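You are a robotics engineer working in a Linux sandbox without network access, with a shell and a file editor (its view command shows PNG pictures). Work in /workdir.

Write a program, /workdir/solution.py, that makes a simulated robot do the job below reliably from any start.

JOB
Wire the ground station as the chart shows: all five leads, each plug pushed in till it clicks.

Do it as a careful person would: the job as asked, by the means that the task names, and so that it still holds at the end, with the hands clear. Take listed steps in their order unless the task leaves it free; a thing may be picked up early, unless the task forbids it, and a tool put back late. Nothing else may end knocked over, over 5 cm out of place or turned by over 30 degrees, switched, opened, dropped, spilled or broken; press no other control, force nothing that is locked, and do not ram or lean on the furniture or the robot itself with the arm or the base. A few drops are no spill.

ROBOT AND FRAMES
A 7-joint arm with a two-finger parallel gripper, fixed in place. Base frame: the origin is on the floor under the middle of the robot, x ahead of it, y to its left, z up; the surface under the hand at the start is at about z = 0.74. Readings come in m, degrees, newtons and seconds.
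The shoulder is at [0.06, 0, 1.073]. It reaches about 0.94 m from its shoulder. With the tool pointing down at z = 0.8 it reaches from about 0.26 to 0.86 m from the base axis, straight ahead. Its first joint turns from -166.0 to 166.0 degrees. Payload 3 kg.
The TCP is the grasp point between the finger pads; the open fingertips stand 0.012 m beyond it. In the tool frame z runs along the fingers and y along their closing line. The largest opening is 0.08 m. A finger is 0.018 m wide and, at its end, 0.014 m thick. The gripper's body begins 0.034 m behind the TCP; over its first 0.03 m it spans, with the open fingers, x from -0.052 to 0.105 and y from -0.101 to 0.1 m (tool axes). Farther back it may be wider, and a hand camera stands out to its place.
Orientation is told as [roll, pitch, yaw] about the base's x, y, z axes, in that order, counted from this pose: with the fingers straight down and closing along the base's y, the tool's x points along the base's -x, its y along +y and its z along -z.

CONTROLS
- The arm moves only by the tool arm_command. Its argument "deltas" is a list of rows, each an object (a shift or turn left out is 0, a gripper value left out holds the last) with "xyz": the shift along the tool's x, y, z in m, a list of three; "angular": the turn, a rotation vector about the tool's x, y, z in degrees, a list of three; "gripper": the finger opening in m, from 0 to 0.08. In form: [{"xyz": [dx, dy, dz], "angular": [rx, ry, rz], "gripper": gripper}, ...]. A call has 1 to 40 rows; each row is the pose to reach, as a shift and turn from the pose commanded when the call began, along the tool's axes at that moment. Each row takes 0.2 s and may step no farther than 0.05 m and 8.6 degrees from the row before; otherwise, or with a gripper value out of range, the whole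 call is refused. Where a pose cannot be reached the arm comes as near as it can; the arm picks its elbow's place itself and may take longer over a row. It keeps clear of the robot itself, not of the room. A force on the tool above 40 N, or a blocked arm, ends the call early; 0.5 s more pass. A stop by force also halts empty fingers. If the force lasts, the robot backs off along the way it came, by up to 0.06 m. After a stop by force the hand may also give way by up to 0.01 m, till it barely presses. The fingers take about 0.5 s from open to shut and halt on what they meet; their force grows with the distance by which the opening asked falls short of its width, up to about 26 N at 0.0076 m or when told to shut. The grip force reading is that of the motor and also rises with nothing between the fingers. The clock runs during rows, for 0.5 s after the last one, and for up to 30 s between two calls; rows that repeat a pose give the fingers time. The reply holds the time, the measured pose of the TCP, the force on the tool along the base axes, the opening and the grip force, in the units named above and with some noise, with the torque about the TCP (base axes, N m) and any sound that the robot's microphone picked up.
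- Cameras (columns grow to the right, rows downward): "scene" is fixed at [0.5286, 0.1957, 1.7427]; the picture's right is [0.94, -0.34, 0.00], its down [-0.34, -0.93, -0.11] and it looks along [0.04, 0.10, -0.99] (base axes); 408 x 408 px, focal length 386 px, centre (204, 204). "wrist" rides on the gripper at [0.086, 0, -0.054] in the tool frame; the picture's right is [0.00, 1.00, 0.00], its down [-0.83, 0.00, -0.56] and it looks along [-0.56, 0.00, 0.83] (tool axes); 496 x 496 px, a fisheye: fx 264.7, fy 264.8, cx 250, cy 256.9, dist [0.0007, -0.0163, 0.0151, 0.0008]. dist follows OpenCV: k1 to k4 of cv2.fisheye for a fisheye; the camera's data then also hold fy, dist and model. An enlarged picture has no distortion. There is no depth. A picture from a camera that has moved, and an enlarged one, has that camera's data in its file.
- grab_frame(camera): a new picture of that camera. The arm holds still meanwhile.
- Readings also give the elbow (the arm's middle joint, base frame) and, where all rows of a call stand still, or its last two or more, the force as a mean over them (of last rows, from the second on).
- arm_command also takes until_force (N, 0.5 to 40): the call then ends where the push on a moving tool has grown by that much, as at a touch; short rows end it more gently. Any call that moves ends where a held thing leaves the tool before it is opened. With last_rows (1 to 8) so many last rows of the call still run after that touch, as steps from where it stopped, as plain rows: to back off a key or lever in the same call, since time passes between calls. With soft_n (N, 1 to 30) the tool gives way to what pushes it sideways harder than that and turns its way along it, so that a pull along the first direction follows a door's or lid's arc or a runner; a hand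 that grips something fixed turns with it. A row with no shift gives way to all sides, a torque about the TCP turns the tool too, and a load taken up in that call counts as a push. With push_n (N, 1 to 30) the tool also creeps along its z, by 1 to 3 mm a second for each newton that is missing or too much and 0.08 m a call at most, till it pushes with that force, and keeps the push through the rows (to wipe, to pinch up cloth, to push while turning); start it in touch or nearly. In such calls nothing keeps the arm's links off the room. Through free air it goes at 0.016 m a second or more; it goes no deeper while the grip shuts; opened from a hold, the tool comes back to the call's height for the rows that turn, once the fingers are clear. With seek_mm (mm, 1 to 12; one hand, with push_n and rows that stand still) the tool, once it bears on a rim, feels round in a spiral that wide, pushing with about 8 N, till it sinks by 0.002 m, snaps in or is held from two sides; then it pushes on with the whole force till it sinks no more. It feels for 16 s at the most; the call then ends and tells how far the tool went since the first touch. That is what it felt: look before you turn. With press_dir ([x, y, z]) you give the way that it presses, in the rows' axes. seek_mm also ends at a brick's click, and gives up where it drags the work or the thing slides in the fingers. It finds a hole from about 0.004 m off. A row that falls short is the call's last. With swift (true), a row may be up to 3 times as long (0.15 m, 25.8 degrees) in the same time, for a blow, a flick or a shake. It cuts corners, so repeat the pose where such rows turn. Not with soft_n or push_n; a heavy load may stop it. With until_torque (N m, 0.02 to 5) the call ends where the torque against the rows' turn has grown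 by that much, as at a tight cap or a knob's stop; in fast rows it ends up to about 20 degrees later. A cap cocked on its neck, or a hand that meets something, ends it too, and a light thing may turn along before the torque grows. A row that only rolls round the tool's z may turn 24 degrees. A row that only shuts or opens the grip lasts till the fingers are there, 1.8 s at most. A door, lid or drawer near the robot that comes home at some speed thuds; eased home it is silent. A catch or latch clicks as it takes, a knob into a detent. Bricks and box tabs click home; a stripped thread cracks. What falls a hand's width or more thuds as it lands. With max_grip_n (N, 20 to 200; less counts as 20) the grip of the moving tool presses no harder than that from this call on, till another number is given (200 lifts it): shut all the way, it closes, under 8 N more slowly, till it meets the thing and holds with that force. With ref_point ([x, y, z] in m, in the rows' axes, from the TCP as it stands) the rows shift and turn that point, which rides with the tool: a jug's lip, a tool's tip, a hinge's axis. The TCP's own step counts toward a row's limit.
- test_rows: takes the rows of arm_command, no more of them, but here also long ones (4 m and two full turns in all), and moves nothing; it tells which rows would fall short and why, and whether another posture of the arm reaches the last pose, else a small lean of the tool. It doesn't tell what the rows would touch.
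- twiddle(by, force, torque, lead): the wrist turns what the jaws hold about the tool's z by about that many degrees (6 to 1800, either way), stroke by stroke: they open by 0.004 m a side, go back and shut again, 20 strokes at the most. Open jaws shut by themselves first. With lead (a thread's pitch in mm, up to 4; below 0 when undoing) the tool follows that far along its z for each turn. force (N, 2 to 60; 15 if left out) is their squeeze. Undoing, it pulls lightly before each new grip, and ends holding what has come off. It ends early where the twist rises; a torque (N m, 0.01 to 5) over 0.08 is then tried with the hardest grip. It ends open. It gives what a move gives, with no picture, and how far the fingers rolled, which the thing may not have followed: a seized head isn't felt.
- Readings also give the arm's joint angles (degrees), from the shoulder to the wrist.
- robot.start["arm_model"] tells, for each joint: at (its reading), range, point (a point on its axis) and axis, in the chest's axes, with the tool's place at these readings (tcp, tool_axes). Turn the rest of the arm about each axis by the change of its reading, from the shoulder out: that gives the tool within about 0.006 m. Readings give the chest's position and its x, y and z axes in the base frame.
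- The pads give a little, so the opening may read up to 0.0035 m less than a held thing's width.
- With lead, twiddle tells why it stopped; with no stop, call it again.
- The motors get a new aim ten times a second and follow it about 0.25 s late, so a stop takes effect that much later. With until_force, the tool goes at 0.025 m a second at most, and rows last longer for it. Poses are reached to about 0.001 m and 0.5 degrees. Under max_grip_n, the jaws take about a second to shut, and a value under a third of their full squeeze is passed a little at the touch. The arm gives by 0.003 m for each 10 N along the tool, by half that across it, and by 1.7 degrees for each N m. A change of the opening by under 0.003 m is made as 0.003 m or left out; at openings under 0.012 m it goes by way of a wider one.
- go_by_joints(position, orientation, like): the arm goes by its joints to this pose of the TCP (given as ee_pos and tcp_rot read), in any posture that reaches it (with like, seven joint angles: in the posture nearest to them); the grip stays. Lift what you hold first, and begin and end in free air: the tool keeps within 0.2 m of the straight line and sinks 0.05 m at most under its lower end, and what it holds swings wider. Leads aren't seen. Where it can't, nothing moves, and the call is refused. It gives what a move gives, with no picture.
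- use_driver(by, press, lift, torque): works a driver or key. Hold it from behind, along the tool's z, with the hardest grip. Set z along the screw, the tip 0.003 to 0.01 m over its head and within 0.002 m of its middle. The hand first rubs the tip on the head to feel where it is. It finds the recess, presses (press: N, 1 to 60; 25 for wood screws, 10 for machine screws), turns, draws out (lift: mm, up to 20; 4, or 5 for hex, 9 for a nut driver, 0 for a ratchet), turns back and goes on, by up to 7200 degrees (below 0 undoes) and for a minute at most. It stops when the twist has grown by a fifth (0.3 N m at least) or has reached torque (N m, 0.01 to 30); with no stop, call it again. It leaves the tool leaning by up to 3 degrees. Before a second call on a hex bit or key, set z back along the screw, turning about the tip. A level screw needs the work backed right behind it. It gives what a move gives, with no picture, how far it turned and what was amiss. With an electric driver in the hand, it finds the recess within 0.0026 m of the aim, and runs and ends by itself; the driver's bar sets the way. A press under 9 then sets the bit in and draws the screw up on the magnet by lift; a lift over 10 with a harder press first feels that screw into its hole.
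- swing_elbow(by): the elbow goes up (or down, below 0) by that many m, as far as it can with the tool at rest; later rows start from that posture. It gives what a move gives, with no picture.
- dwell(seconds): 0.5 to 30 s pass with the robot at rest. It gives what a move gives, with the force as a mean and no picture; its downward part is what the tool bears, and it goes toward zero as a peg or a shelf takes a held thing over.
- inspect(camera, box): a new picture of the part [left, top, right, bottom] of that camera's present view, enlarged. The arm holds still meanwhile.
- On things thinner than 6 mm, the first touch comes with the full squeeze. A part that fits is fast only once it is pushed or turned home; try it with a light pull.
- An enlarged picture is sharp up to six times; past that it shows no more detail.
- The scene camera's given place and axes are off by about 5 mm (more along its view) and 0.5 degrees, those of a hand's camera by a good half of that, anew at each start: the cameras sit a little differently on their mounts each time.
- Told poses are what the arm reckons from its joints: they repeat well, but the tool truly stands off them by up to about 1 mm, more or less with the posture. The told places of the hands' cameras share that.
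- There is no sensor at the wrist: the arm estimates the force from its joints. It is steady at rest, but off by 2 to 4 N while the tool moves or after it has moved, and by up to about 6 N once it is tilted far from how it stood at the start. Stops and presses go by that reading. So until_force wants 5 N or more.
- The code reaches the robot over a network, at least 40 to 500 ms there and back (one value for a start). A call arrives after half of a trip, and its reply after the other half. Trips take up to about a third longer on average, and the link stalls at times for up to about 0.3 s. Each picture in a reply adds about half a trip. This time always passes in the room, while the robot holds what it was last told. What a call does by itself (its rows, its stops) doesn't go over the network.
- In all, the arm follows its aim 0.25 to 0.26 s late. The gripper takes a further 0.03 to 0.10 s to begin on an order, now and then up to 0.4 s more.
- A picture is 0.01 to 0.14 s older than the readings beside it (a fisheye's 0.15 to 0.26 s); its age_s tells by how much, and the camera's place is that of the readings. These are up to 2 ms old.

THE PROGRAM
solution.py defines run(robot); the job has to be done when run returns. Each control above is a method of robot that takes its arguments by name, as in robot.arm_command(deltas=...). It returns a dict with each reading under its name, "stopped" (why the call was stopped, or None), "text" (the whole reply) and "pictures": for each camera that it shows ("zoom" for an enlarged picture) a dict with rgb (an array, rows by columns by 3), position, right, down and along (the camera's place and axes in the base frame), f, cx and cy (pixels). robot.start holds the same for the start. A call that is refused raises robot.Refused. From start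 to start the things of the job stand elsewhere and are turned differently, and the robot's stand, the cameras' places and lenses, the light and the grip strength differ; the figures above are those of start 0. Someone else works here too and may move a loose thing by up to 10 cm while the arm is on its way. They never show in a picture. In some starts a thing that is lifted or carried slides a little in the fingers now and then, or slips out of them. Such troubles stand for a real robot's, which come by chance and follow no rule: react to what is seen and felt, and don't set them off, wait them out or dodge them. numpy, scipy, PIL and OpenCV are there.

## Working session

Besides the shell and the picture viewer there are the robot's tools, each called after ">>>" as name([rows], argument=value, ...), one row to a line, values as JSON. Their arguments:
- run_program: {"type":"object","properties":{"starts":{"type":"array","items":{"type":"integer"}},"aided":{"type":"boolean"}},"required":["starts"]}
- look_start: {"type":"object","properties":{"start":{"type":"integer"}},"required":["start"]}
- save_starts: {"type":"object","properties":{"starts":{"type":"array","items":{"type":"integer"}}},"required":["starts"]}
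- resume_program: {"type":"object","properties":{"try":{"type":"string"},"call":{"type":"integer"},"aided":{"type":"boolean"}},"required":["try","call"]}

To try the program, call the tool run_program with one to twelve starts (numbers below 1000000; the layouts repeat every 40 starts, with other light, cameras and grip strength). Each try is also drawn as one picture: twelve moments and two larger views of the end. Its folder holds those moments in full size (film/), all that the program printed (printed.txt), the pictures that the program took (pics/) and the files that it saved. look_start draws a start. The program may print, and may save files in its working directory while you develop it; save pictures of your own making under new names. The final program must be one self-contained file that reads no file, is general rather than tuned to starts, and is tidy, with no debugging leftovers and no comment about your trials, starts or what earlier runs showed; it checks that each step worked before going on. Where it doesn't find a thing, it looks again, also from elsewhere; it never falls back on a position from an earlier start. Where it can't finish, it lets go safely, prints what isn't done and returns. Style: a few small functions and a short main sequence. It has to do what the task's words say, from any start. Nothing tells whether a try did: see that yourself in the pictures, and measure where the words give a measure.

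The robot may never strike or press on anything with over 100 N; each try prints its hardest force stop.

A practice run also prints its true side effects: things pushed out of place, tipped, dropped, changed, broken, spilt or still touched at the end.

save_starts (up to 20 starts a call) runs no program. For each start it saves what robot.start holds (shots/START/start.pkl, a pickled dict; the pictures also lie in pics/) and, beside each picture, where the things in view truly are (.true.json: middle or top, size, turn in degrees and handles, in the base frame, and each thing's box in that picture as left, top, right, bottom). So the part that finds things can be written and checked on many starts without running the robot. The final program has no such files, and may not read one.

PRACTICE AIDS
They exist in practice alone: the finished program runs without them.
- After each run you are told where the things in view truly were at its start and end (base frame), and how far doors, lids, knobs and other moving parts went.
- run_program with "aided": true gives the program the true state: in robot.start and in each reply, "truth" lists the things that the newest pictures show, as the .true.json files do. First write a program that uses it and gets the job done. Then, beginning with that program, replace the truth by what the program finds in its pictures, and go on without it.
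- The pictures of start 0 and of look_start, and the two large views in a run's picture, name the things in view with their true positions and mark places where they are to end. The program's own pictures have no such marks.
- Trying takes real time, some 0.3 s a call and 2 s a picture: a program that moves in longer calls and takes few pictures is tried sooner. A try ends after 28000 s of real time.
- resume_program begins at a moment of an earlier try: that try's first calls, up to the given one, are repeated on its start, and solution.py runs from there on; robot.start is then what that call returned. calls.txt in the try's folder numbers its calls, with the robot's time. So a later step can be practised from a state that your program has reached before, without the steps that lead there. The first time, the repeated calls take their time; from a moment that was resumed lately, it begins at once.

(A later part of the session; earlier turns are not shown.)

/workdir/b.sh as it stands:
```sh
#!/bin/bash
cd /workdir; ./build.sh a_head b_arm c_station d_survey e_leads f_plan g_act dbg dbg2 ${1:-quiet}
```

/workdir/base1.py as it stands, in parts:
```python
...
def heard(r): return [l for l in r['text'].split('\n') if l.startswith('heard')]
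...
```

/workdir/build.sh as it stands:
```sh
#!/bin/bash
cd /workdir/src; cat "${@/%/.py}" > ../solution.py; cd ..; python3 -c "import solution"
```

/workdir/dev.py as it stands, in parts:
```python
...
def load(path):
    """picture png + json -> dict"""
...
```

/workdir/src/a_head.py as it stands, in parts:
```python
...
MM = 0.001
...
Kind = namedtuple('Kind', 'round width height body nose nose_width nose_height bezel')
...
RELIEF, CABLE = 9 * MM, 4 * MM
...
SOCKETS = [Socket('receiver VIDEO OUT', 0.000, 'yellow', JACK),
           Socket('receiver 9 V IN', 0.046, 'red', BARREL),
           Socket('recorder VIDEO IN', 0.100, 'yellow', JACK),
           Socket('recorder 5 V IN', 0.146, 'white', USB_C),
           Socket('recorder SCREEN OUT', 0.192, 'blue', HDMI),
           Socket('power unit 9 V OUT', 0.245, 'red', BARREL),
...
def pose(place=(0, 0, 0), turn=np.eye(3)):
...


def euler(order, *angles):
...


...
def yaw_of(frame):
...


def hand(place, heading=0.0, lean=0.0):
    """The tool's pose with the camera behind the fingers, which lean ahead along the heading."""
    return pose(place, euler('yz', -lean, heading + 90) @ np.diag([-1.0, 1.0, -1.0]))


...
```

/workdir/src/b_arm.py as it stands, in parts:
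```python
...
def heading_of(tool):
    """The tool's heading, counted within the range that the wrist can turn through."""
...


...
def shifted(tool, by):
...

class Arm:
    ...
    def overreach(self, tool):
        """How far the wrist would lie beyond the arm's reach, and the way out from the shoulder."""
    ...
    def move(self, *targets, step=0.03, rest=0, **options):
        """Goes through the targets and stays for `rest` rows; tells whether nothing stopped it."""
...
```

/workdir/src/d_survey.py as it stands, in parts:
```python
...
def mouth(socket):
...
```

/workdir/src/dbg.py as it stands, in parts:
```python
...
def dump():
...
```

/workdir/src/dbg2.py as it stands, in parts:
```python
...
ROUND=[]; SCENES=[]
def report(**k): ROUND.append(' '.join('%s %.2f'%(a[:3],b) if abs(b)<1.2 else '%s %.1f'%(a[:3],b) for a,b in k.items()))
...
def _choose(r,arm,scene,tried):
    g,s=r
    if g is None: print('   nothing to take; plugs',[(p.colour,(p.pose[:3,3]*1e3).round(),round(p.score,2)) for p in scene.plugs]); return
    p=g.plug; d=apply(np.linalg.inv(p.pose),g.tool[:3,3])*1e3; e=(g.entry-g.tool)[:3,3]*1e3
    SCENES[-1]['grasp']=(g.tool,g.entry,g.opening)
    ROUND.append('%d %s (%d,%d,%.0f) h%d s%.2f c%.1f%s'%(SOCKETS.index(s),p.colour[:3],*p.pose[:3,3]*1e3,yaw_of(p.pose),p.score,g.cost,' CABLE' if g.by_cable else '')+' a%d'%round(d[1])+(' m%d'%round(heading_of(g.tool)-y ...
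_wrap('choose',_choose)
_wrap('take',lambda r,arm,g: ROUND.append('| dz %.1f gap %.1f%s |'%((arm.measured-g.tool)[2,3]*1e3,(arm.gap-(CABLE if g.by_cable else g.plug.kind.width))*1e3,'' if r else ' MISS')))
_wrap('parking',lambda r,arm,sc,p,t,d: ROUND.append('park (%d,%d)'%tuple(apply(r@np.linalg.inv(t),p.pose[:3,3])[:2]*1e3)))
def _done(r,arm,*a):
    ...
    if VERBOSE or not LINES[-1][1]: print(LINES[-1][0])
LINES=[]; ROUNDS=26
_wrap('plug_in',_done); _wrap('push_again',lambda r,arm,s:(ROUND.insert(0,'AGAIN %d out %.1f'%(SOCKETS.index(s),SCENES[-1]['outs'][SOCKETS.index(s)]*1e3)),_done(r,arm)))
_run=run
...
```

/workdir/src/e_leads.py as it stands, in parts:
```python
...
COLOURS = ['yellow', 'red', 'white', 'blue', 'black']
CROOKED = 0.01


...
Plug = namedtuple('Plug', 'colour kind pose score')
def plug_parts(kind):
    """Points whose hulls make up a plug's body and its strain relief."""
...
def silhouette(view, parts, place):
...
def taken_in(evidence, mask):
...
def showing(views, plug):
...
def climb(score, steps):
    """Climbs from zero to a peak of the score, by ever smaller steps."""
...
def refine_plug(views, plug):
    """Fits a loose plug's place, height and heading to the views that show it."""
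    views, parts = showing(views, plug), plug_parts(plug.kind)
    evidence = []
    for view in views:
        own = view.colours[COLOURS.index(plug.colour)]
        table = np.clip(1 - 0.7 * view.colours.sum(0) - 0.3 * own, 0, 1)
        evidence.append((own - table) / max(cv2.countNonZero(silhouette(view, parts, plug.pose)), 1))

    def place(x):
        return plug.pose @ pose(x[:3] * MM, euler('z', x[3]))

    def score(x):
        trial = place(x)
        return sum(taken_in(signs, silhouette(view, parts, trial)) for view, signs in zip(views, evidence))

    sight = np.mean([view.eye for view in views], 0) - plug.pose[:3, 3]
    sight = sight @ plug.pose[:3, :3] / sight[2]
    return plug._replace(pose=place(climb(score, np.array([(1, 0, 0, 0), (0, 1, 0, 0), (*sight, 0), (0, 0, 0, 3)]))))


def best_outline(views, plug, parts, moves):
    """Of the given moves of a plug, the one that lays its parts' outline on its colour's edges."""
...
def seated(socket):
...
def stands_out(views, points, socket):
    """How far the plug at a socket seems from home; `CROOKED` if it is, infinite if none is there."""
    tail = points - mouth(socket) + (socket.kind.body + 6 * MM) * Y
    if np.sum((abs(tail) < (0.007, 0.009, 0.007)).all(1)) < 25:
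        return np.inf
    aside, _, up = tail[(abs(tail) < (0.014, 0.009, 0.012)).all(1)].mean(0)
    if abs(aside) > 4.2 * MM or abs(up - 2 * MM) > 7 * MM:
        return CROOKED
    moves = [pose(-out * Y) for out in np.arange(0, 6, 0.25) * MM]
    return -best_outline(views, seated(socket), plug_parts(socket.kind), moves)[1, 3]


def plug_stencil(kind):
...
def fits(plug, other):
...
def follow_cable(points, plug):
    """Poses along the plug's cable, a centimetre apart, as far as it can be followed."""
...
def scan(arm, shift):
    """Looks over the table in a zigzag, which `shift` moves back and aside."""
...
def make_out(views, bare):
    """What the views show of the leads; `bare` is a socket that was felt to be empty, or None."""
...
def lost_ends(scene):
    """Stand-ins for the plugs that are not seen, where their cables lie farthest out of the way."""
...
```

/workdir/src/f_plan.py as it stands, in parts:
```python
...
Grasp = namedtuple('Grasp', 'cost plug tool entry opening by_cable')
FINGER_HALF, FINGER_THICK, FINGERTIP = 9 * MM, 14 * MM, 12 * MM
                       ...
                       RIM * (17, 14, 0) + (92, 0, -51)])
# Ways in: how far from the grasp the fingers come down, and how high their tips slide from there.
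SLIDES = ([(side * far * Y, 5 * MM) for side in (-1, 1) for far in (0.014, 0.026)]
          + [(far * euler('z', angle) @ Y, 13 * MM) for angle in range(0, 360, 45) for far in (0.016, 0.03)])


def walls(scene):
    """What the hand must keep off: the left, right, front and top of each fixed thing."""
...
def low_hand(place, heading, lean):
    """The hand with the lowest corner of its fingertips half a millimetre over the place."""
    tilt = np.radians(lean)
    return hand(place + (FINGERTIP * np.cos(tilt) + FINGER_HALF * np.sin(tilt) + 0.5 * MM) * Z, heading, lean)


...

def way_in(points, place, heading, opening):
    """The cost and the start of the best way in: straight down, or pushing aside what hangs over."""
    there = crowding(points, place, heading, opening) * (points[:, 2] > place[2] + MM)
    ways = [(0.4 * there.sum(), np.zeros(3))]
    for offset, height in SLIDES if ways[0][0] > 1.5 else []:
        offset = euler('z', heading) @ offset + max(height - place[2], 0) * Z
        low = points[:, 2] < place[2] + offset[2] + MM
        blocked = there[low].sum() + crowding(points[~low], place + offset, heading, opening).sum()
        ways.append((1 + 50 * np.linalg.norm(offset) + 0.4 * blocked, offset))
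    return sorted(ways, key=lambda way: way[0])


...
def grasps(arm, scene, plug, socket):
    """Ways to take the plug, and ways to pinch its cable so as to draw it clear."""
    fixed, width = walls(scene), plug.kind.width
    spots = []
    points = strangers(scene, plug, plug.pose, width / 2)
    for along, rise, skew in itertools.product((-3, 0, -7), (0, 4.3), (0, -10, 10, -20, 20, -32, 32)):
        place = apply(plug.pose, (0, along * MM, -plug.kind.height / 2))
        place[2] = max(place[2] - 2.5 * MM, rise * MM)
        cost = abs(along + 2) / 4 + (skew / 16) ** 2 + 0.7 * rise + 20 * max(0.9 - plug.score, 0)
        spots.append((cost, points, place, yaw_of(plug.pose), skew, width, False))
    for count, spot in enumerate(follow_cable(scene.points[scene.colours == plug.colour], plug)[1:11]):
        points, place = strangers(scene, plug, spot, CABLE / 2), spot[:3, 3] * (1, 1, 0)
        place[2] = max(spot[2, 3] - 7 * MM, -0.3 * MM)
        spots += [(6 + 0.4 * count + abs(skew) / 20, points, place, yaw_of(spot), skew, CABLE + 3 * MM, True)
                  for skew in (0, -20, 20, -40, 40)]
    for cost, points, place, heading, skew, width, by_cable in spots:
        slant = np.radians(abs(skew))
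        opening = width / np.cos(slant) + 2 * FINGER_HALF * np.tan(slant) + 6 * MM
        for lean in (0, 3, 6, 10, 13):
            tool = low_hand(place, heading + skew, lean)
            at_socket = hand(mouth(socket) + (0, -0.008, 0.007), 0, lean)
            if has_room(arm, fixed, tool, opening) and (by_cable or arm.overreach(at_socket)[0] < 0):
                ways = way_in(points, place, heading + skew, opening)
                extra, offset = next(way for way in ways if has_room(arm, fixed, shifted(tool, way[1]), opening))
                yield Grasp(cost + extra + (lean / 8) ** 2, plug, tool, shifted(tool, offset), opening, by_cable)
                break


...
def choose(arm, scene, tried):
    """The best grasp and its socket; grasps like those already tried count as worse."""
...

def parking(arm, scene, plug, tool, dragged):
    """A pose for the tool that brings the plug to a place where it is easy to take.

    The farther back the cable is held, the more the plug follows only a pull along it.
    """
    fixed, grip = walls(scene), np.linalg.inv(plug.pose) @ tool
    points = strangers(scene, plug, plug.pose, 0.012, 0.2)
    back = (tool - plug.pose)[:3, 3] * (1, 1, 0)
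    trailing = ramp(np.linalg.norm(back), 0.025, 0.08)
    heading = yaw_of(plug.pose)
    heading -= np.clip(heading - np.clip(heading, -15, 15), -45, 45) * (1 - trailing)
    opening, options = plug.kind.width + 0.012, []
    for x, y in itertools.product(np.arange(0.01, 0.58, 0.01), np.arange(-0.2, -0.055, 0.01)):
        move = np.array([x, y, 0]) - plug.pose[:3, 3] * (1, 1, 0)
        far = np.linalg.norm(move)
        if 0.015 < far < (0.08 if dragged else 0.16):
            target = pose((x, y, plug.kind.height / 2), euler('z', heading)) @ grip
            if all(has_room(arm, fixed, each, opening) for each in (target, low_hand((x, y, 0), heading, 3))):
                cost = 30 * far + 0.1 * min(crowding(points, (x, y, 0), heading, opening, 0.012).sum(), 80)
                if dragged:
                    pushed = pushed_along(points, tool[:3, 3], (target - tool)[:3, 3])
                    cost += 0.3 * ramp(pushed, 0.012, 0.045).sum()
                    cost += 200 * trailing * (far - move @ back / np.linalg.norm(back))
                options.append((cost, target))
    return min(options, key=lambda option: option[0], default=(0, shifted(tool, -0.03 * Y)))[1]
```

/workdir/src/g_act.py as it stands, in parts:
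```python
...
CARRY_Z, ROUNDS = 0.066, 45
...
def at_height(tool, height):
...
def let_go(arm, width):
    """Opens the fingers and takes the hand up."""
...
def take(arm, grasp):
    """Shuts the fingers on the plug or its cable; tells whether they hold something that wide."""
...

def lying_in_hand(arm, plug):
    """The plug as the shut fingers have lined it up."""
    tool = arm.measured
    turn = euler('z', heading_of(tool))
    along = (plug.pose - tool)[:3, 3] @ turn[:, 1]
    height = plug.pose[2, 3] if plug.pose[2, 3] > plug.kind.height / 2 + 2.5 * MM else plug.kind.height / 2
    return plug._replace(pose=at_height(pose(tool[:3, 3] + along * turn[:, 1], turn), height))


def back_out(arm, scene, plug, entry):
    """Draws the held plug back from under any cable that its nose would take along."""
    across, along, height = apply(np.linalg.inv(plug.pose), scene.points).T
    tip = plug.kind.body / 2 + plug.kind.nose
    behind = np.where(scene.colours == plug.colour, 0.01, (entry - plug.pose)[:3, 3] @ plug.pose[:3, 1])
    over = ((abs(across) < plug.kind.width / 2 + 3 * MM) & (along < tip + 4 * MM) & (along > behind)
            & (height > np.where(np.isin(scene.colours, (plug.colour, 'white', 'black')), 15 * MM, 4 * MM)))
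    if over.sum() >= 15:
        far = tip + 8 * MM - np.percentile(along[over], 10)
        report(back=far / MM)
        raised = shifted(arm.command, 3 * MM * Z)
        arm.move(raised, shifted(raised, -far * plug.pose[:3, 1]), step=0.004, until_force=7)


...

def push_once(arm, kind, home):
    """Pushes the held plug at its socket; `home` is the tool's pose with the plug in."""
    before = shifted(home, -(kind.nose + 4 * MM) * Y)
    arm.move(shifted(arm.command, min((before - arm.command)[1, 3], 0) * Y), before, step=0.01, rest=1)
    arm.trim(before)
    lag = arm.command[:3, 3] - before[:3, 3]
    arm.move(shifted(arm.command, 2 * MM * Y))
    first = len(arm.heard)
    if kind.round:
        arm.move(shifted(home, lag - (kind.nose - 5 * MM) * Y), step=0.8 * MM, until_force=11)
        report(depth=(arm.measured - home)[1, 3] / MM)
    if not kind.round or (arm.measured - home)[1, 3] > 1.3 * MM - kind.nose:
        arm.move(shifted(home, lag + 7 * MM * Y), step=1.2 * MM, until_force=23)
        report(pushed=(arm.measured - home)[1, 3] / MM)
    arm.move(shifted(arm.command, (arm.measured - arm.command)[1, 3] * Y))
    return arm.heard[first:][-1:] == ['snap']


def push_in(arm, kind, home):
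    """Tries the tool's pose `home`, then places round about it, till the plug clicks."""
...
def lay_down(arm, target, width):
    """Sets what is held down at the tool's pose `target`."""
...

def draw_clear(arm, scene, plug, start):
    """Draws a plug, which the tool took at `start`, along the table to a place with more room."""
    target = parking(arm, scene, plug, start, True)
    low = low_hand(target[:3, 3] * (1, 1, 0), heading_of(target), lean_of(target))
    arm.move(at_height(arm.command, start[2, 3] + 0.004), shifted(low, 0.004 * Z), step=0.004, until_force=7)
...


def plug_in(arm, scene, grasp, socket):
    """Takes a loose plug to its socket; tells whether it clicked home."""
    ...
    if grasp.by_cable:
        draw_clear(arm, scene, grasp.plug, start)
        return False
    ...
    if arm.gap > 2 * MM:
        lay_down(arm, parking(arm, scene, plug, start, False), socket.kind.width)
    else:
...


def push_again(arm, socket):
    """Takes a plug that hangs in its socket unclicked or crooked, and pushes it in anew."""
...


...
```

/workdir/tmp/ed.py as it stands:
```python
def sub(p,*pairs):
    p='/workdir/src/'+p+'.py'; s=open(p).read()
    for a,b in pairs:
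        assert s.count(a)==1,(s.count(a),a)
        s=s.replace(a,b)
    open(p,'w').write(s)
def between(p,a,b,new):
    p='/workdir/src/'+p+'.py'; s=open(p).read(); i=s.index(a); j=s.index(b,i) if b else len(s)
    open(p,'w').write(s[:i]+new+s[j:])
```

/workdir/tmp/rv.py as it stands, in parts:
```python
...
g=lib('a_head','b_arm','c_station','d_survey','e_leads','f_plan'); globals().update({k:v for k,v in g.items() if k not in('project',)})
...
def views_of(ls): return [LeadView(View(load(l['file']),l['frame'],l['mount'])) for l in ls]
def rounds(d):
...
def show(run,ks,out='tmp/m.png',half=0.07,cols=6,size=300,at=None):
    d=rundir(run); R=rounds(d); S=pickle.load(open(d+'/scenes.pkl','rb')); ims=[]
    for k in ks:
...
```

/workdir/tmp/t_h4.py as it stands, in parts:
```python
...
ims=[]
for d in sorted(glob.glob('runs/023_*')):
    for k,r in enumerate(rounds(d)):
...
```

View /workdir/tmp/m.png

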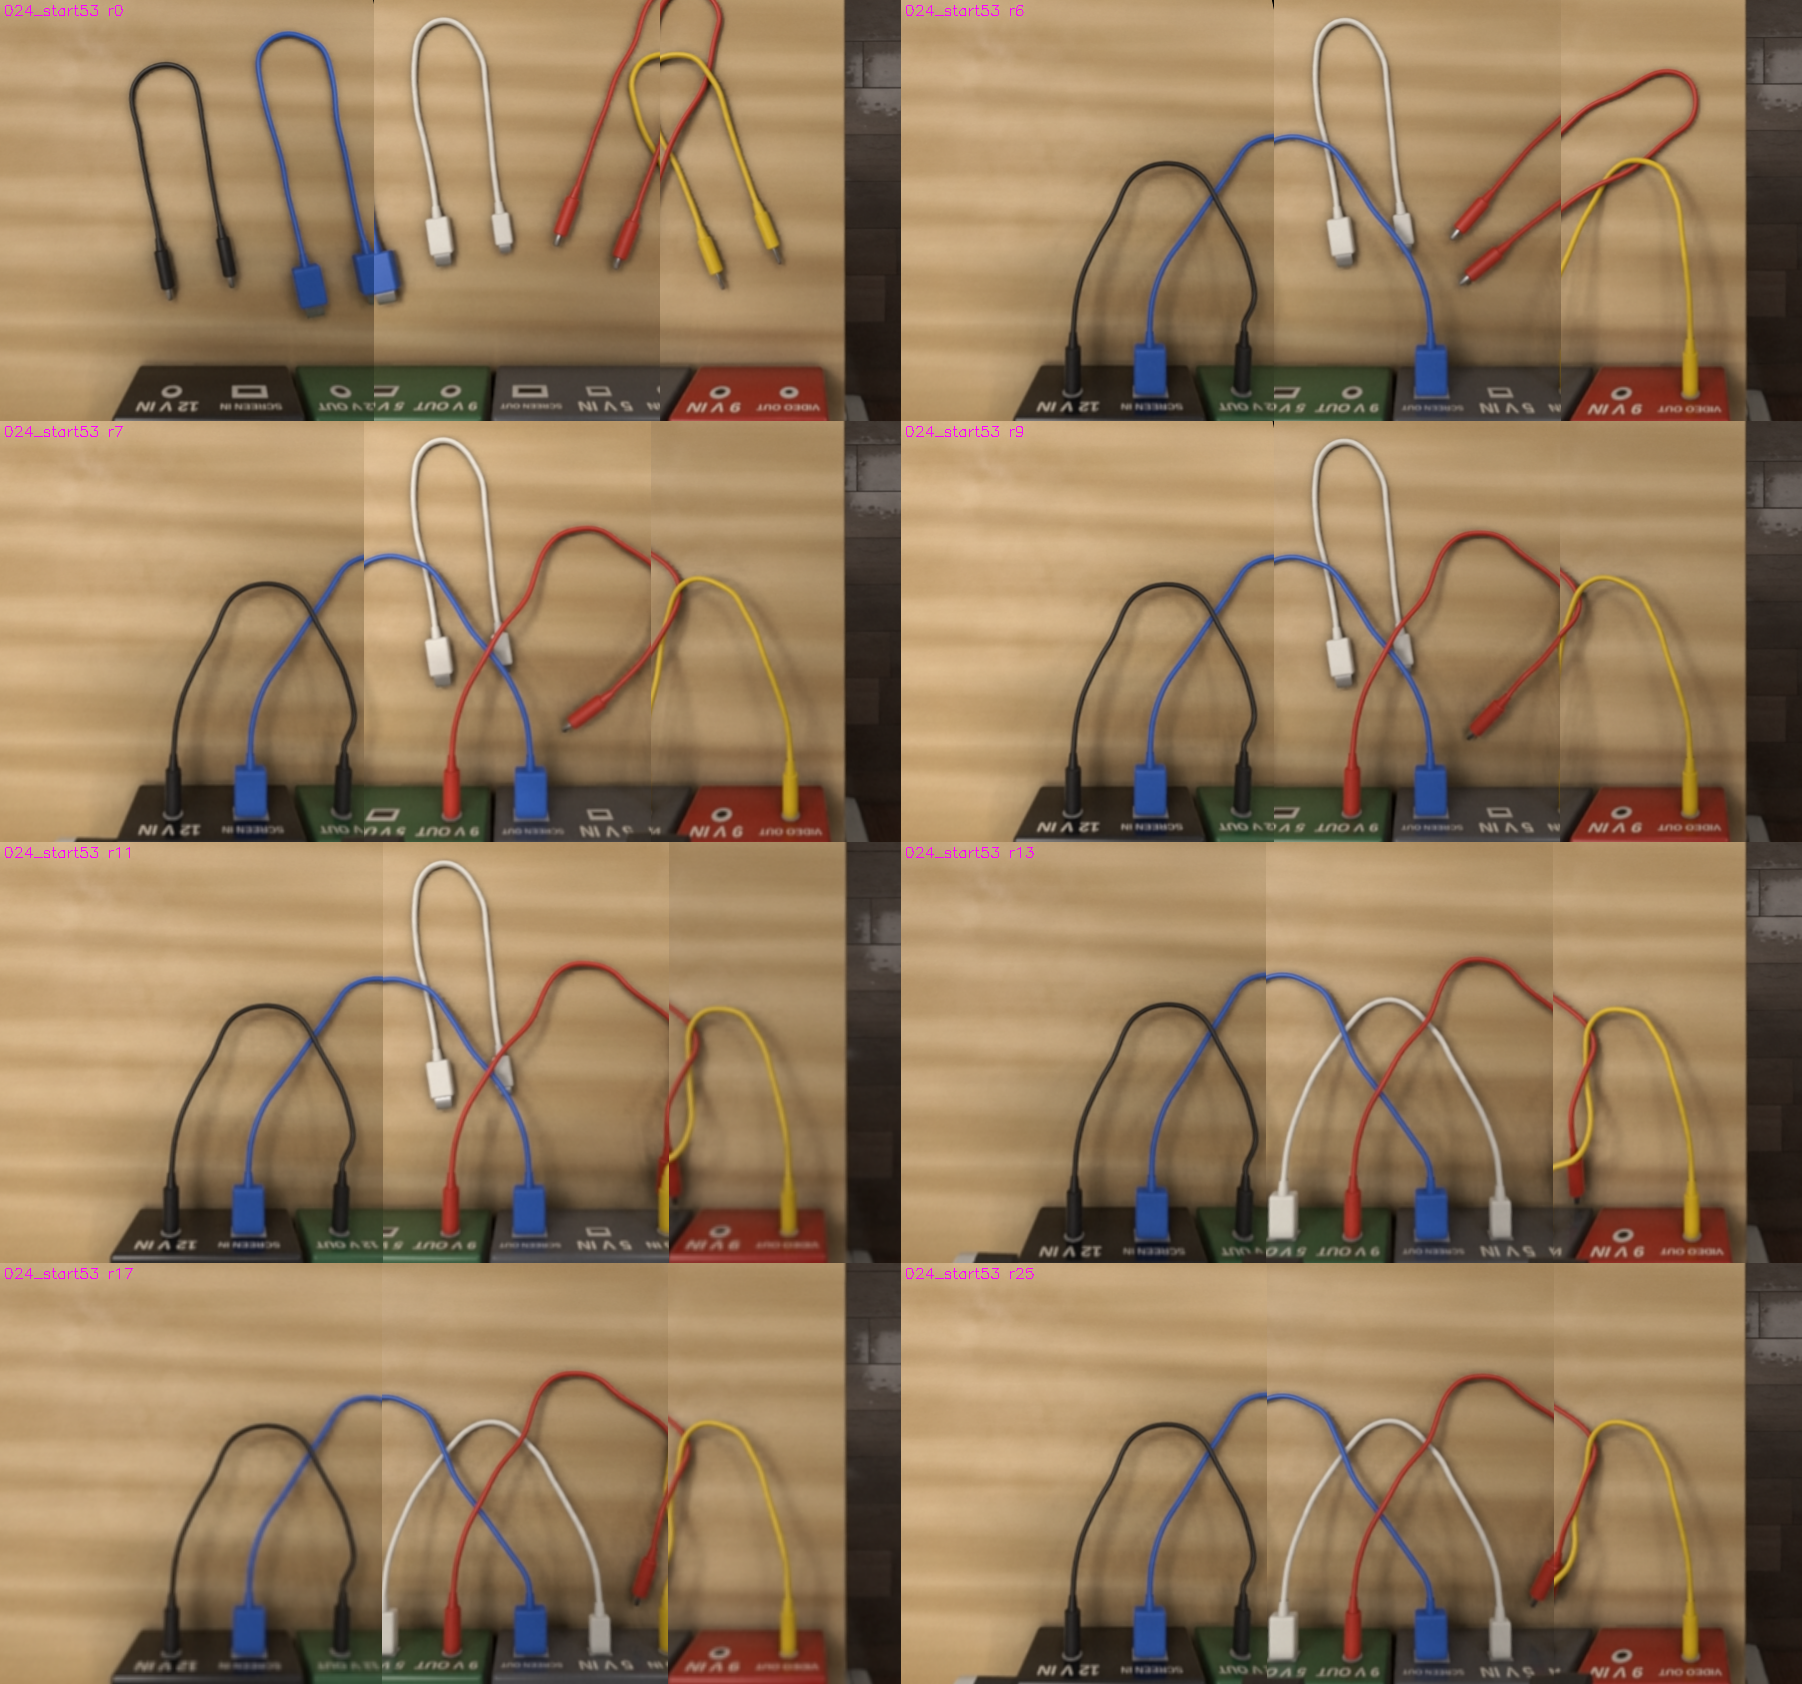

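```bash
cd /workdir; sed -n 39,47p runs/024_start46/calls.txt | tr '\n' ';'; head -1 runs/024_start46/lines.txt; sed -n 351,360p runs/024_start50/calls.txt | tr '\n' ';'; echo; sed -n 613,624p runs/024_start53/calls.txt | tr '\n' ';'; echo
cat > tmp/t_p.py <<'E'
from rv import *
def refine5(views, plug, mode):
    views, parts = showing(views, plug), plug_parts(plug.kind)
    evidence = []
    for view in views:
        own = view.colours[COLOURS.index(plug.colour)]
        table = np.clip(1 - 0.7 * view.colours.sum(0) - 0.3 * own, 0, 1)
        blur = 1.5*MM * view.picture['f'] / np.linalg.norm(plug.pose[:3, 3] - view.eye)
        e = own - table if mode==0 else own - cv2.GaussianBlur(own, (0, 0), blur)
        evidence.append(e / max(cv2.countNonZero(silhouette(view, parts, plug.pose)), 1))
    if mode>=2:
        turn = np.linspace(0, 2 * np.pi, 8, endpoint=False); circle = np.outer(np.cos(turn), X) + np.outer(np.sin(turn), Z)
        parts=[*parts,np.vstack([circle*2*MM-(plug.kind.body/2+RELIEF+d)*Y for d in(0,8*MM)])]
    def place(x): return plug.pose @ pose(x[:3] * MM, euler('zx', x[3], x[4]))
    def score(x):
        trial = place(x)
        return sum(taken_in(signs, silhouette(view, parts, trial)) for view, signs in zip(views, evidence))
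    sight = np.mean([view.eye for view in views], 0) - plug.pose[:3, 3]
    sight = sight @ plug.pose[:3, :3] / sight[2]
    x=climb(score, np.array([(1, 0, 0, 0,0), (0, 1, 0, 0,0), (*sight, 0,0), (0, 0, 0, 3,0),(0,0,0,0,4),(*(-sight),0,4)]))
    return place(x),len(views)
rows=[]
for d in sorted(glob.glob('runs/023_*'))+['runs/024_start53']:
    R=rounds(d); S=pickle.load(open(d+'/scenes.pkl','rb'))
    for k,(r,sc) in enumerate(zip(R,S)):
        if 'grasp' not in sc or (d[-2:]=='53' and k not in(7,8,9,17,25)): continue
        T=[t for l in r['scan'] for t in l['truth']]; V=views_of(r['scan'])
        for col,kd,P,s in sc['plugs']:
            t=min([t for t in T if t['colour']==col],key=lambda t:np.linalg.norm(t['c']-P[:3,3])) if T else dict(tilt=75,c=P[:3,3])
            near=np.linalg.norm((P-sc['grasp'][0])[:2,3])<0.012
            if (not near and abs(t['tilt']-90)<4) or np.linalg.norm(t['c']-P[:3,3])>0.01 or (not T and col!='red'): continue
            p=Plug(col,Kind(*kd),P,s); o=[]
            for mode in (0,1,2):
                Q,n=refine5(V,p,mode); o+=[np.degrees(np.arcsin(Q[2,1])),(Q[2,3]-t['c'][2])*1e3]
            c=follow_cable(sc['points'][sc['colours']==col].astype(float),p)
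            rows.append((d[-2:],k,col,t['tilt']-90,n,P[2,3]*1e3-kd[2]*500,o,[round(q[2,3]*1e3) for q in c[:3]]))
pickle.dump(rows,open('tmp/rows.pkl','wb'))
A=np.array([[r[3],r[5],*r[6]] for r in rows])
lev=abs(A[:,0])<3
print('level n',lev.sum(),'dz',A[lev,1].mean().round(1),A[lev,1].std().round(1))
for m in range(3):
    e=A[:,2+2*m]-A[:,0]; print(m,'pitch err level',e[lev].mean().round(1),e[lev].std().round(1),abs(e[lev]).max().round(1),'z',A[lev,3+2*m].mean().round(1),A[lev,3+2*m].std().round(1))
for r in rows:
    if abs(r[3])>=3: print(*r[:5],round(r[5],1),np.round(r[6][::2]).tolist(),r[7])
E
./py tmp/t_p.py
```

```text
39 70.8 s arm_command;40 71.8 s arm_command;41 72.9 s arm_command;42 73.9 s arm_command;43 77.8 s arm_command;44 78.7 s arm_command;45 79.6 s arm_command;46 80.4 s arm_command;47 81.5 s arm_command;r0 n38 6 whi (257,-80,4) h5 s1.14 c0.2 a-3 | dz 0.2 gap -0.7 | own 0.86 oth 0.00 pus -0.09 OK
351 503.1 s inspect;352 509.4 s arm_command;353 510.4 s arm_command;354 511.3 s arm_command;355 514.5 s arm_command;356 516.0 s arm_command;357 517.8 s arm_command;358 518.5 s arm_command;359 519.5 s arm_command;360 519.6 s inspect;
613 866.0 s inspect;614 871.8 s arm_command;615 872.9 s arm_command;616 873.9 s arm_command;617 874.9 s arm_command;618 877.7 s arm_command;619 880.3 s arm_command;620 881.5 s arm_command;621 882.4 s arm_command;622 883.1 s arm_command;623 884.3 s arm_command;624 885.9 s arm_command;
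level n 67 dz -0.4 1.0
0 pitch err level 0.7 1.2 4.0 z -1.1 1.1
1 pitch err level 0.2 1.3 4.0 z -1.2 1.1
2 pitch err level 0.7 1.1 4.0 z -1.3 1.1
43 9 black -4 3 1.5 [-5.0, 2.0, 2.0] [2, 2, 2]
43 10 black -4 4 0.5 [-1.0, 5.0, 4.0] [2, 2, 2]
73 0 yellow 5 2 -1.0 [0.0, 0.0, 0.0] [2, 2, 2]
73 1 yellow 5 3 0.8 [4.0, 2.0, 2.0] [2, 2, 2]
73 2 yellow 5 3 2.0 [5.0, 4.0, 4.0] [2, 2, 2]
73 3 yellow 5 2 -0.2 [0.0, 0.0, 2.0] [2, 2, 2]
73 4 yellow 5 3 0.2 [6.0, 0.0, 1.0] [2, 2, 2]
73 5 yellow 5 3 1.5 [2.0, 4.0, 4.0] [2, 2, 2]
73 6 yellow 5 2 -1.0 [6.0, 2.0, 0.0] [2, 2, 2]
73 7 white -4 4 3.0 [1.0, -4.0, -2.0] [2, 2, 2]
73 8 white -4 4 2.0 [0.0, -5.0, -2.0] [2, 11, 2]
73 9 white -4 4 1.2 [-1.0, -1.0, -1.0] [2, 2, 2]
73 10 white -4 4 2.5 [0.0, -3.0, -3.0] [2, 2, 2]
73 11 white -4 4 -0.2 [0.0, -5.0, -5.0] [2, 2, 2]
73 13 white -4 4 -0.5 [-1.0, -4.0, -4.0] [2, 2, 2]
73 14 white -4 4 -1.5 [0.0, 0.0, 0.0] [2, 2, 2]
73 15 white -3 3 1.2 [1.0, 3.0, 2.0] [2, 2, 2]
79 0 yellow -11 3 3.0 [-8.0, -10.0, -11.0] [13, 14, 14]
79 4 black -4 4 0.0 [0.0, -3.0, -2.0] [2, 2, 2]
79 5 black -4 5 -1.0 [-2.0, -3.0, -2.0] [2, 2, 2]
79 6 black -4 4 -0.5 [2.0, 0.0, -1.0] [2, 2, 2]
79 8 black -9 4 3.0 [-14.0, 0.0, -2.0] [2, 2, 2]
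79 11 red -6 3 1.7 [-2.0, -2.0, -4.0] [8, 8, 2]
53 7 red -15 4 2.2 [-8.0, -8.0, 0.0] [11, 11, 11]
53 8 red -15 4 3.8 [-8.0, -4.0, -8.0] [14, 14, 14]
53 9 red -15 4 3.8 [-15.0, -16.0, -3.0] [17, 20, 20]
53 17 red -15 4 3.5 [-11.0, -13.0, -12.0] [14, 17, 14]
53 25 red -15 3 3.0 [-10.0, -10.0, -8.0] [14, 14, 14]
```

```bash
cd /workdir; cat > tmp/e5.py <<'E'
from ed import *
sub('a_head',('''def hand(place''','''def pitch_of(frame):
    return np.degrees(np.arcsin(frame[2, 1]))


def hand(place'''))
sub('e_leads',
('''"""Fits a loose plug's place, height and heading to the views that show it."""''','''"""Fits a loose plug's place, height, heading and pitch to the views that show it."""'''),
("""        return plug.pose @ pose(x[:3] * MM, euler('z', x[3]))
""","""        return plug.pose @ pose(x[:3] * MM, euler('ZX', x[3], x[4]))
"""),
("""    return plug._replace(pose=place(climb(score, np.array([(1, 0, 0, 0), (0, 1, 0, 0), (*sight, 0), (0, 0, 0, 3)]))))
""","""    steps = [(1, 0, 0, 0, 0), (0, 1, 0, 0, 0), (*sight, 0, 0), (0, 0, 0, 3, 0), (0, 0, 0, 0, 4), (*-sight, 0, 4)]
    return plug._replace(pose=place(climb(score, np.array(steps))))
"""),
("""    if abs(aside) > 4.2 * MM or abs(up - 2 * MM) > 7 * MM:
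        return CROOKED
    moves = [pose(-out * Y) for out in np.arange(0, 6, 0.25) * MM]
    return -best_outline(views, seated(socket), plug_parts(socket.kind), moves)[1, 3]
""","""    moves = [pose(-out * Y) for out in np.arange(0, 6, 0.25) * MM]
    out = -best_outline(views, seated(socket), plug_parts(socket.kind), moves)[1, 3]
    return max(out, 0.7 * abs(aside), 0.7 * abs(up - 2 * MM) - 1.5 * MM)
"""),
("""    \"\"\"How far the plug at a socket seems from home; `CROOKED` if it is, infinite if none is there.\"\"\"
""","""    \"\"\"How far out or askew the plug at a socket seems; infinite if none is there.\"\"\"
"""),("CROOKED = 0.01\n",""))
sub('f_plan',
("""# Ways in: how far from the grasp the fingers come down, and how high their tips slide from there.
SLIDES = ([(side * far * Y, 5 * MM) for side in (-1, 1) for far in (0.014, 0.026)]
          + [(far * euler('z', angle) @ Y, 13 * MM) for angle in range(0, 360, 45) for far in (0.016, 0.03)])
""","""# Ways in: how far from the grasp the fingers come down, and whether they slide from there over the lead.
SLIDES = ([(side * far * Y, False) for side in (-1, 1) for far in (0.014, 0.026)]
          + [(far * euler('z', angle) @ Y, True) for angle in range(0, 360, 45) for far in (0.016, 0.03)])
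"""),
("def way_in(points, place, heading, opening):","def way_in(points, place, top, heading, opening):"),
("""    for offset, height in SLIDES if ways[0][0] > 1.5 else []:
        offset = euler('z', heading) @ offset + max(height - place[2], 0) * Z
""","""    for offset, over in SLIDES if ways[0][0] > 1.5 else []:
        offset = euler('z', heading) @ offset + max((top + 2.5 * MM if over else 5 * MM) - place[2], 0) * Z
"""),
("""        spots.append((cost, points, place, yaw_of(plug.pose), skew, width, False))
""","""        spots.append((cost, points, place, max(plug.pose[2, 3], 5 * MM) + plug.kind.height / 2, yaw_of(plug.pose),
                      skew, width, False))
"""),
("""        spots += [(6 + 0.4 * count + abs(skew) / 20, points, place, yaw_of(spot), skew, CABLE + 3 * MM, True)
                  for skew in (0, -20, 20, -40, 40)]
    for cost, points, place, heading, skew, width, by_cable in spots:""","""        spots += [(6 + 0.4 * count + abs(skew) / 20, points, place, spot[2, 3] + CABLE, yaw_of(spot),
                   skew, CABLE + 3 * MM, True) for skew in (0, -20, 20, -40, 40)]
    for cost, points, place, top, heading, skew, width, by_cable in spots:"""),
("way_in(points, place, heading + skew, opening)","way_in(points, place, top, heading + skew, opening)"),
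("def parking(arm, scene, plug, tool, dragged):","def parking(arm, scene, plug, tool, tries, dragged):"),
("""    The farther back the cable is held, the more the plug follows only a pull along it.
""","""    The more tries it has taken, the farther the plug is brought. The farther back the cable is
    held, the more the plug follows only a pull along it.
"""),
("""    fixed, grip = walls(scene), np.linalg.inv(plug.pose) @ tool
""","""    fixed, least = walls(scene), 0.015 + 0.011 * (tries % 6)
    grip = np.linalg.inv(pose(plug.pose[:3, 3], euler('z', yaw_of(plug.pose)))) @ tool
"""),
("if 0.015 < far < (0.08 if dragged else 0.16):","if least < far < (least + 0.065 if dragged else 0.16):"),
("(FINGERTIP * np.cos(tilt) + FINGER_HALF * np.sin(tilt) + 0.5 * MM)","(FINGERTIP * np.cos(tilt) + FINGER_HALF * np.sin(tilt) + 0.8 * MM)"),
("half a millimetre over","just over"))
between('g_act','def lying_in_hand','def back_out','''def lying_in_hand(arm, plug):
    """The plug as the shut fingers have lined it up: level and on the table, unless clearly not."""
    tool, pitch = arm.measured, pitch_of(plug.pose)
    turn = euler('ZX', heading_of(tool), pitch if abs(pitch) > 4.5 else 0)
    along = (plug.pose - tool)[:3, 3] @ euler('z', heading_of(tool))[:, 1]
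    resting = plug.kind.height / 2 + plug.kind.body / 2 * abs(turn[2, 1])
    height = plug.pose[2, 3] if plug.pose[2, 3] > resting + 3 * MM else resting
    return plug._replace(pose=at_height(pose(tool[:3, 3] + along * turn[:, 1], turn), height))


''')
sub('g_act',
("""        arm.move(raised, shifted(raised, -far * plug.pose[:3, 1]), step=0.004, until_force=7)""","""        arm.move(raised, shifted(raised, -far * plug.pose[:3, 1] * (1, 1, 0)), step=0.004, until_force=7)"""),
("""def push_once(arm, kind, home):""",'''def press(arm, home):
    """Pushes firmly towards the tool's pose `home` and past it, then eases off."""
    arm.move(shifted(home, 7 * MM * Y), step=1.2 * MM, until_force=23)
    report(pushed=(arm.measured - home)[1, 3] / MM)
    arm.move(shifted(arm.command, (arm.measured - arm.command)[1, 3] * Y))


def push_once(arm, kind, home):'''),
("""        arm.move(shifted(home, lag + 7 * MM * Y), step=1.2 * MM, until_force=23)
        report(pushed=(arm.measured - home)[1, 3] / MM)
    arm.move(shifted(arm.command, (arm.measured - arm.command)[1, 3] * Y))
    return""","""        press(arm, shifted(home, lag))
    return"""),
("def draw_clear(arm, scene, plug, start):","def draw_clear(arm, scene, plug, start, tries):"),
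("parking(arm, scene, plug, start, True)","parking(arm, scene, plug, start, tries, True)"),
("def plug_in(arm, scene, grasp, socket):","def plug_in(arm, scene, grasp, socket, tries):"),
("draw_clear(arm, scene, grasp.plug, start)","draw_clear(arm, scene, grasp.plug, start, tries)"),
("        draw_clear(arm, scene, plug, start)\n","        draw_clear(arm, scene, plug, start, tries)\n"),
("parking(arm, scene, plug, start, False)","parking(arm, scene, plug, start, tries, False)"))
between('g_act','def push_again','def run','''def push_again(arm, socket, anew):
    """Takes the plug that is in the socket and presses it home; `anew`, it draws it out first."""
    lean = next((lean for lean in (0, 3, 6, 10) if arm.overreach(hand(mouth(socket), 0, lean))[0] < 0), 13)
    home = hand(seated(socket).pose[:3, 3] + (0, -3 * MM, 4 * MM), 0, lean)
    tool = shifted(home, -2 * MM * Y)
    taken = take(arm, Grasp(0, seated(socket), tool, tool, socket.kind.width + 0.014, False))
    if taken and not anew:
        press(arm, shifted(arm.command, 2 * MM * Y))
    elif taken and not push_in(arm, socket.kind, home):
        lay_down(arm, low_hand((socket.x, -0.11, 0), 0, lean), socket.kind.width)
        return False
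    let_go(arm, socket.kind.width)
    return taken


def still_home(scene, clicked, renewed, heard):
    """Of the sockets whose plugs have clicked, those that have kept them.

    Every snap is one more plug at home and every pop one fewer; the pictures tell which it was.
    """
    kept = [socket for socket in clicked if scene.outs[socket] < np.inf]
    kept.sort(key=lambda socket: scene.outs[socket] - 6 * MM * renewed.count(socket))
    return kept[:max(heard.count('snap') - heard.count('pop'), 0)]


def wire(arm):
    """Plugs in one end after another, looking the table over each time; gives the sockets done."""
    clicked, tried, renewed, pressed, bare, blind = [], [], [], [], None, 0
    for turn in range(ROUNDS + 1):
        scene = make_out(scan(arm, (0, 0.012, -0.012)[turn % 3] + 0.02 * blind), bare)
        clicked, bare = still_home(scene, clicked, renewed, arm.heard), None
        eased = [socket for socket in clicked if scene.outs[socket] > (1.9 + 2 * pressed.count(socket)) * MM]
        hanging = [socket for socket in SOCKETS if scene.outs[socket] < np.inf and socket not in clicked]
        if (len(clicked) == len(SOCKETS) and not eased) or blind == 4 or turn == ROUNDS:
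            return clicked
        if len(clicked) == len(SOCKETS):
            pressed += eased
            for socket in eased:
                push_again(arm, socket, False)
        elif hanging:
            renewed.append(min(hanging, key=renewed.count))
            if push_again(arm, renewed[-1], True):
                clicked.append(renewed[-1])
            else:
                bare = renewed[-1]
        else:
            plugs = scene.plugs + (lost_ends(scene) if blind % 2 else [])
            grasp, socket = choose(arm, scene._replace(plugs=plugs), tried)
            blind = 0 if grasp else blind + 1
            if grasp and plug_in(arm, scene, grasp, socket, sum(fits(old.plug, socket) for old in tried)):
                clicked.append(socket)
            elif grasp:
                tried.append(grasp)


''')
sub('dbg2',("lambda r,arm,s:(ROUND.insert(0,'AGAIN %d out %.1f'%(","lambda r,arm,s,anew:(ROUND.insert(0,('AGAIN' if anew else 'PRESS')+' %d out %.1f'%("),
("lambda r,arm,sc,p,t,d:","lambda r,arm,sc,p,t,n,d:"),("'| dz %.1f gap %.1f%s |'%((arm.measured-g.tool)[2,3]*1e3,","'| dz %.1f F%.0f gap %.1f%s |'%((arm.measured-g.tool)[2,3]*1e3,arm.reading['wrist_force'][2],"),
("+' a%d'%round(d[1])","+(' p%d'%round(pitch_of(p.pose)) if abs(pitch_of(p.pose))>3 else '')+' a%d'%round(d[1])"),("ROUNDS=26","ROUNDS=30"))
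E
./py tmp/e5.py; ./b.sh; cat > tmp/t_o2.py <<'E'
from rv import *
for d in sorted(glob.glob('runs/024_*')):
    V=views_of(rounds(d)[-1]['scan']); S=pickle.load(open(d+'/scenes.pkl','rb'))[-1]; o=[]
    for s in SOCKETS:
        pts=S['points'][S['colours']==s.colour]
        tail = pts - mouth(s) + (s.kind.body + 6 * MM) * Y
        sel=(abs(tail) < (0.014, 0.009, 0.012)).all(1)
        a,_,u=tail[sel].mean(0)*1e3 if sel.any() else (0,0,0)
        half=s.kind.body/2*Y
        m=best_outline(V,seated(s),plug_parts(s.kind),[pose(half)@pose(turn=euler('z',t))@pose(-half) for t in range(-12,13)])
        o.append('%.1f/%.1f/%d'%(a,u,round(yaw_of(m))))
    print(d[-2:],' '.join(o))
E
./py tmp/t_o2.py
```

```text
46 0.1/-0.2/1 0.2/0.3/0 0.1/-1.0/1 0.5/0.3/1 -0.3/1.2/1 -0.9/0.3/-1 -0.1/1.2/-2 -0.4/1.6/-1 -1.5/1.0/0 -0.6/-0.2/0
47 -0.9/1.2/-3 -1.4/0.1/-2 -1.1/-1.5/-4 -0.7/0.0/-3 -1.7/0.9/-3 -1.2/-2.3/-1 -0.0/0.6/-2 -0.2/0.3/-1 -0.6/1.9/-2 -1.1/1.9/0
49 0.8/0.7/2 -0.1/0.6/-1 0.6/-0.5/2 1.5/1.6/2 -0.0/1.8/2 -0.4/0.4/1 1.8/0.6/2 0.5/1.6/1 0.3/1.7/2 -0.6/3.1/0
50 0.4/1.6/0 0.3/0.5/0 -0.3/-0.6/0 0.7/0.1/1 1.6/1.3/6 -0.7/0.1/0 -0.4/-1.3/1 -0.6/1.2/-1 2.3/1.5/7 -1.3/2.6/-2
51 0.3/0.1/0 0.1/0.6/0 -0.1/-0.3/0 0.1/1.0/-1 -0.6/1.1/0 -2.4/-0.8/-5 0.9/1.1/1 0.4/0.3/1 0.2/1.7/1 -0.7/2.9/0
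52 0.3/0.4/0 -0.6/1.3/-3 0.2/-0.5/1 0.6/0.1/1 -0.3/1.2/0 -0.5/0.7/0 0.2/0.4/0 -0.1/-0.3/0 -1.4/0.4/0 -0.0/-0.1/-1
53 0.4/-0.6/2 0.0/0.0/3 -0.0/-2.9/2 0.7/-1.4/2 1.0/1.9/3 -0.6/0.0/0 0.7/-0.2/2 -1.0/0.8/-2 -0.3/0.0/2 0.6/-0.4/1
54 0.2/1.5/0 -1.0/1.6/-3 -0.2/-1.0/0 0.1/-0.0/0 -0.7/1.3/0 -0.9/0.2/0 -0.1/-0.2/0 -0.2/1.4/0 -0.7/1.5/1 -0.9/2.8/-1
56 0.3/0.5/1 -0.7/1.5/-2 0.2/-0.9/1 1.1/1.1/1 -0.1/1.6/1 -0.4/1.0/1 0.8/1.5/0 0.0/0.9/0 0.1/1.6/0 -0.7/2.6/0
57 0.3/0.2/1 0.2/-0.0/0 -0.1/-0.9/0 1.1/0.6/1 -0.5/1.2/0 -0.4/0.7/0 0.4/0.7/-1 0.1/0.6/0 -1.5/0.6/0 -0.6/1.0/0
```

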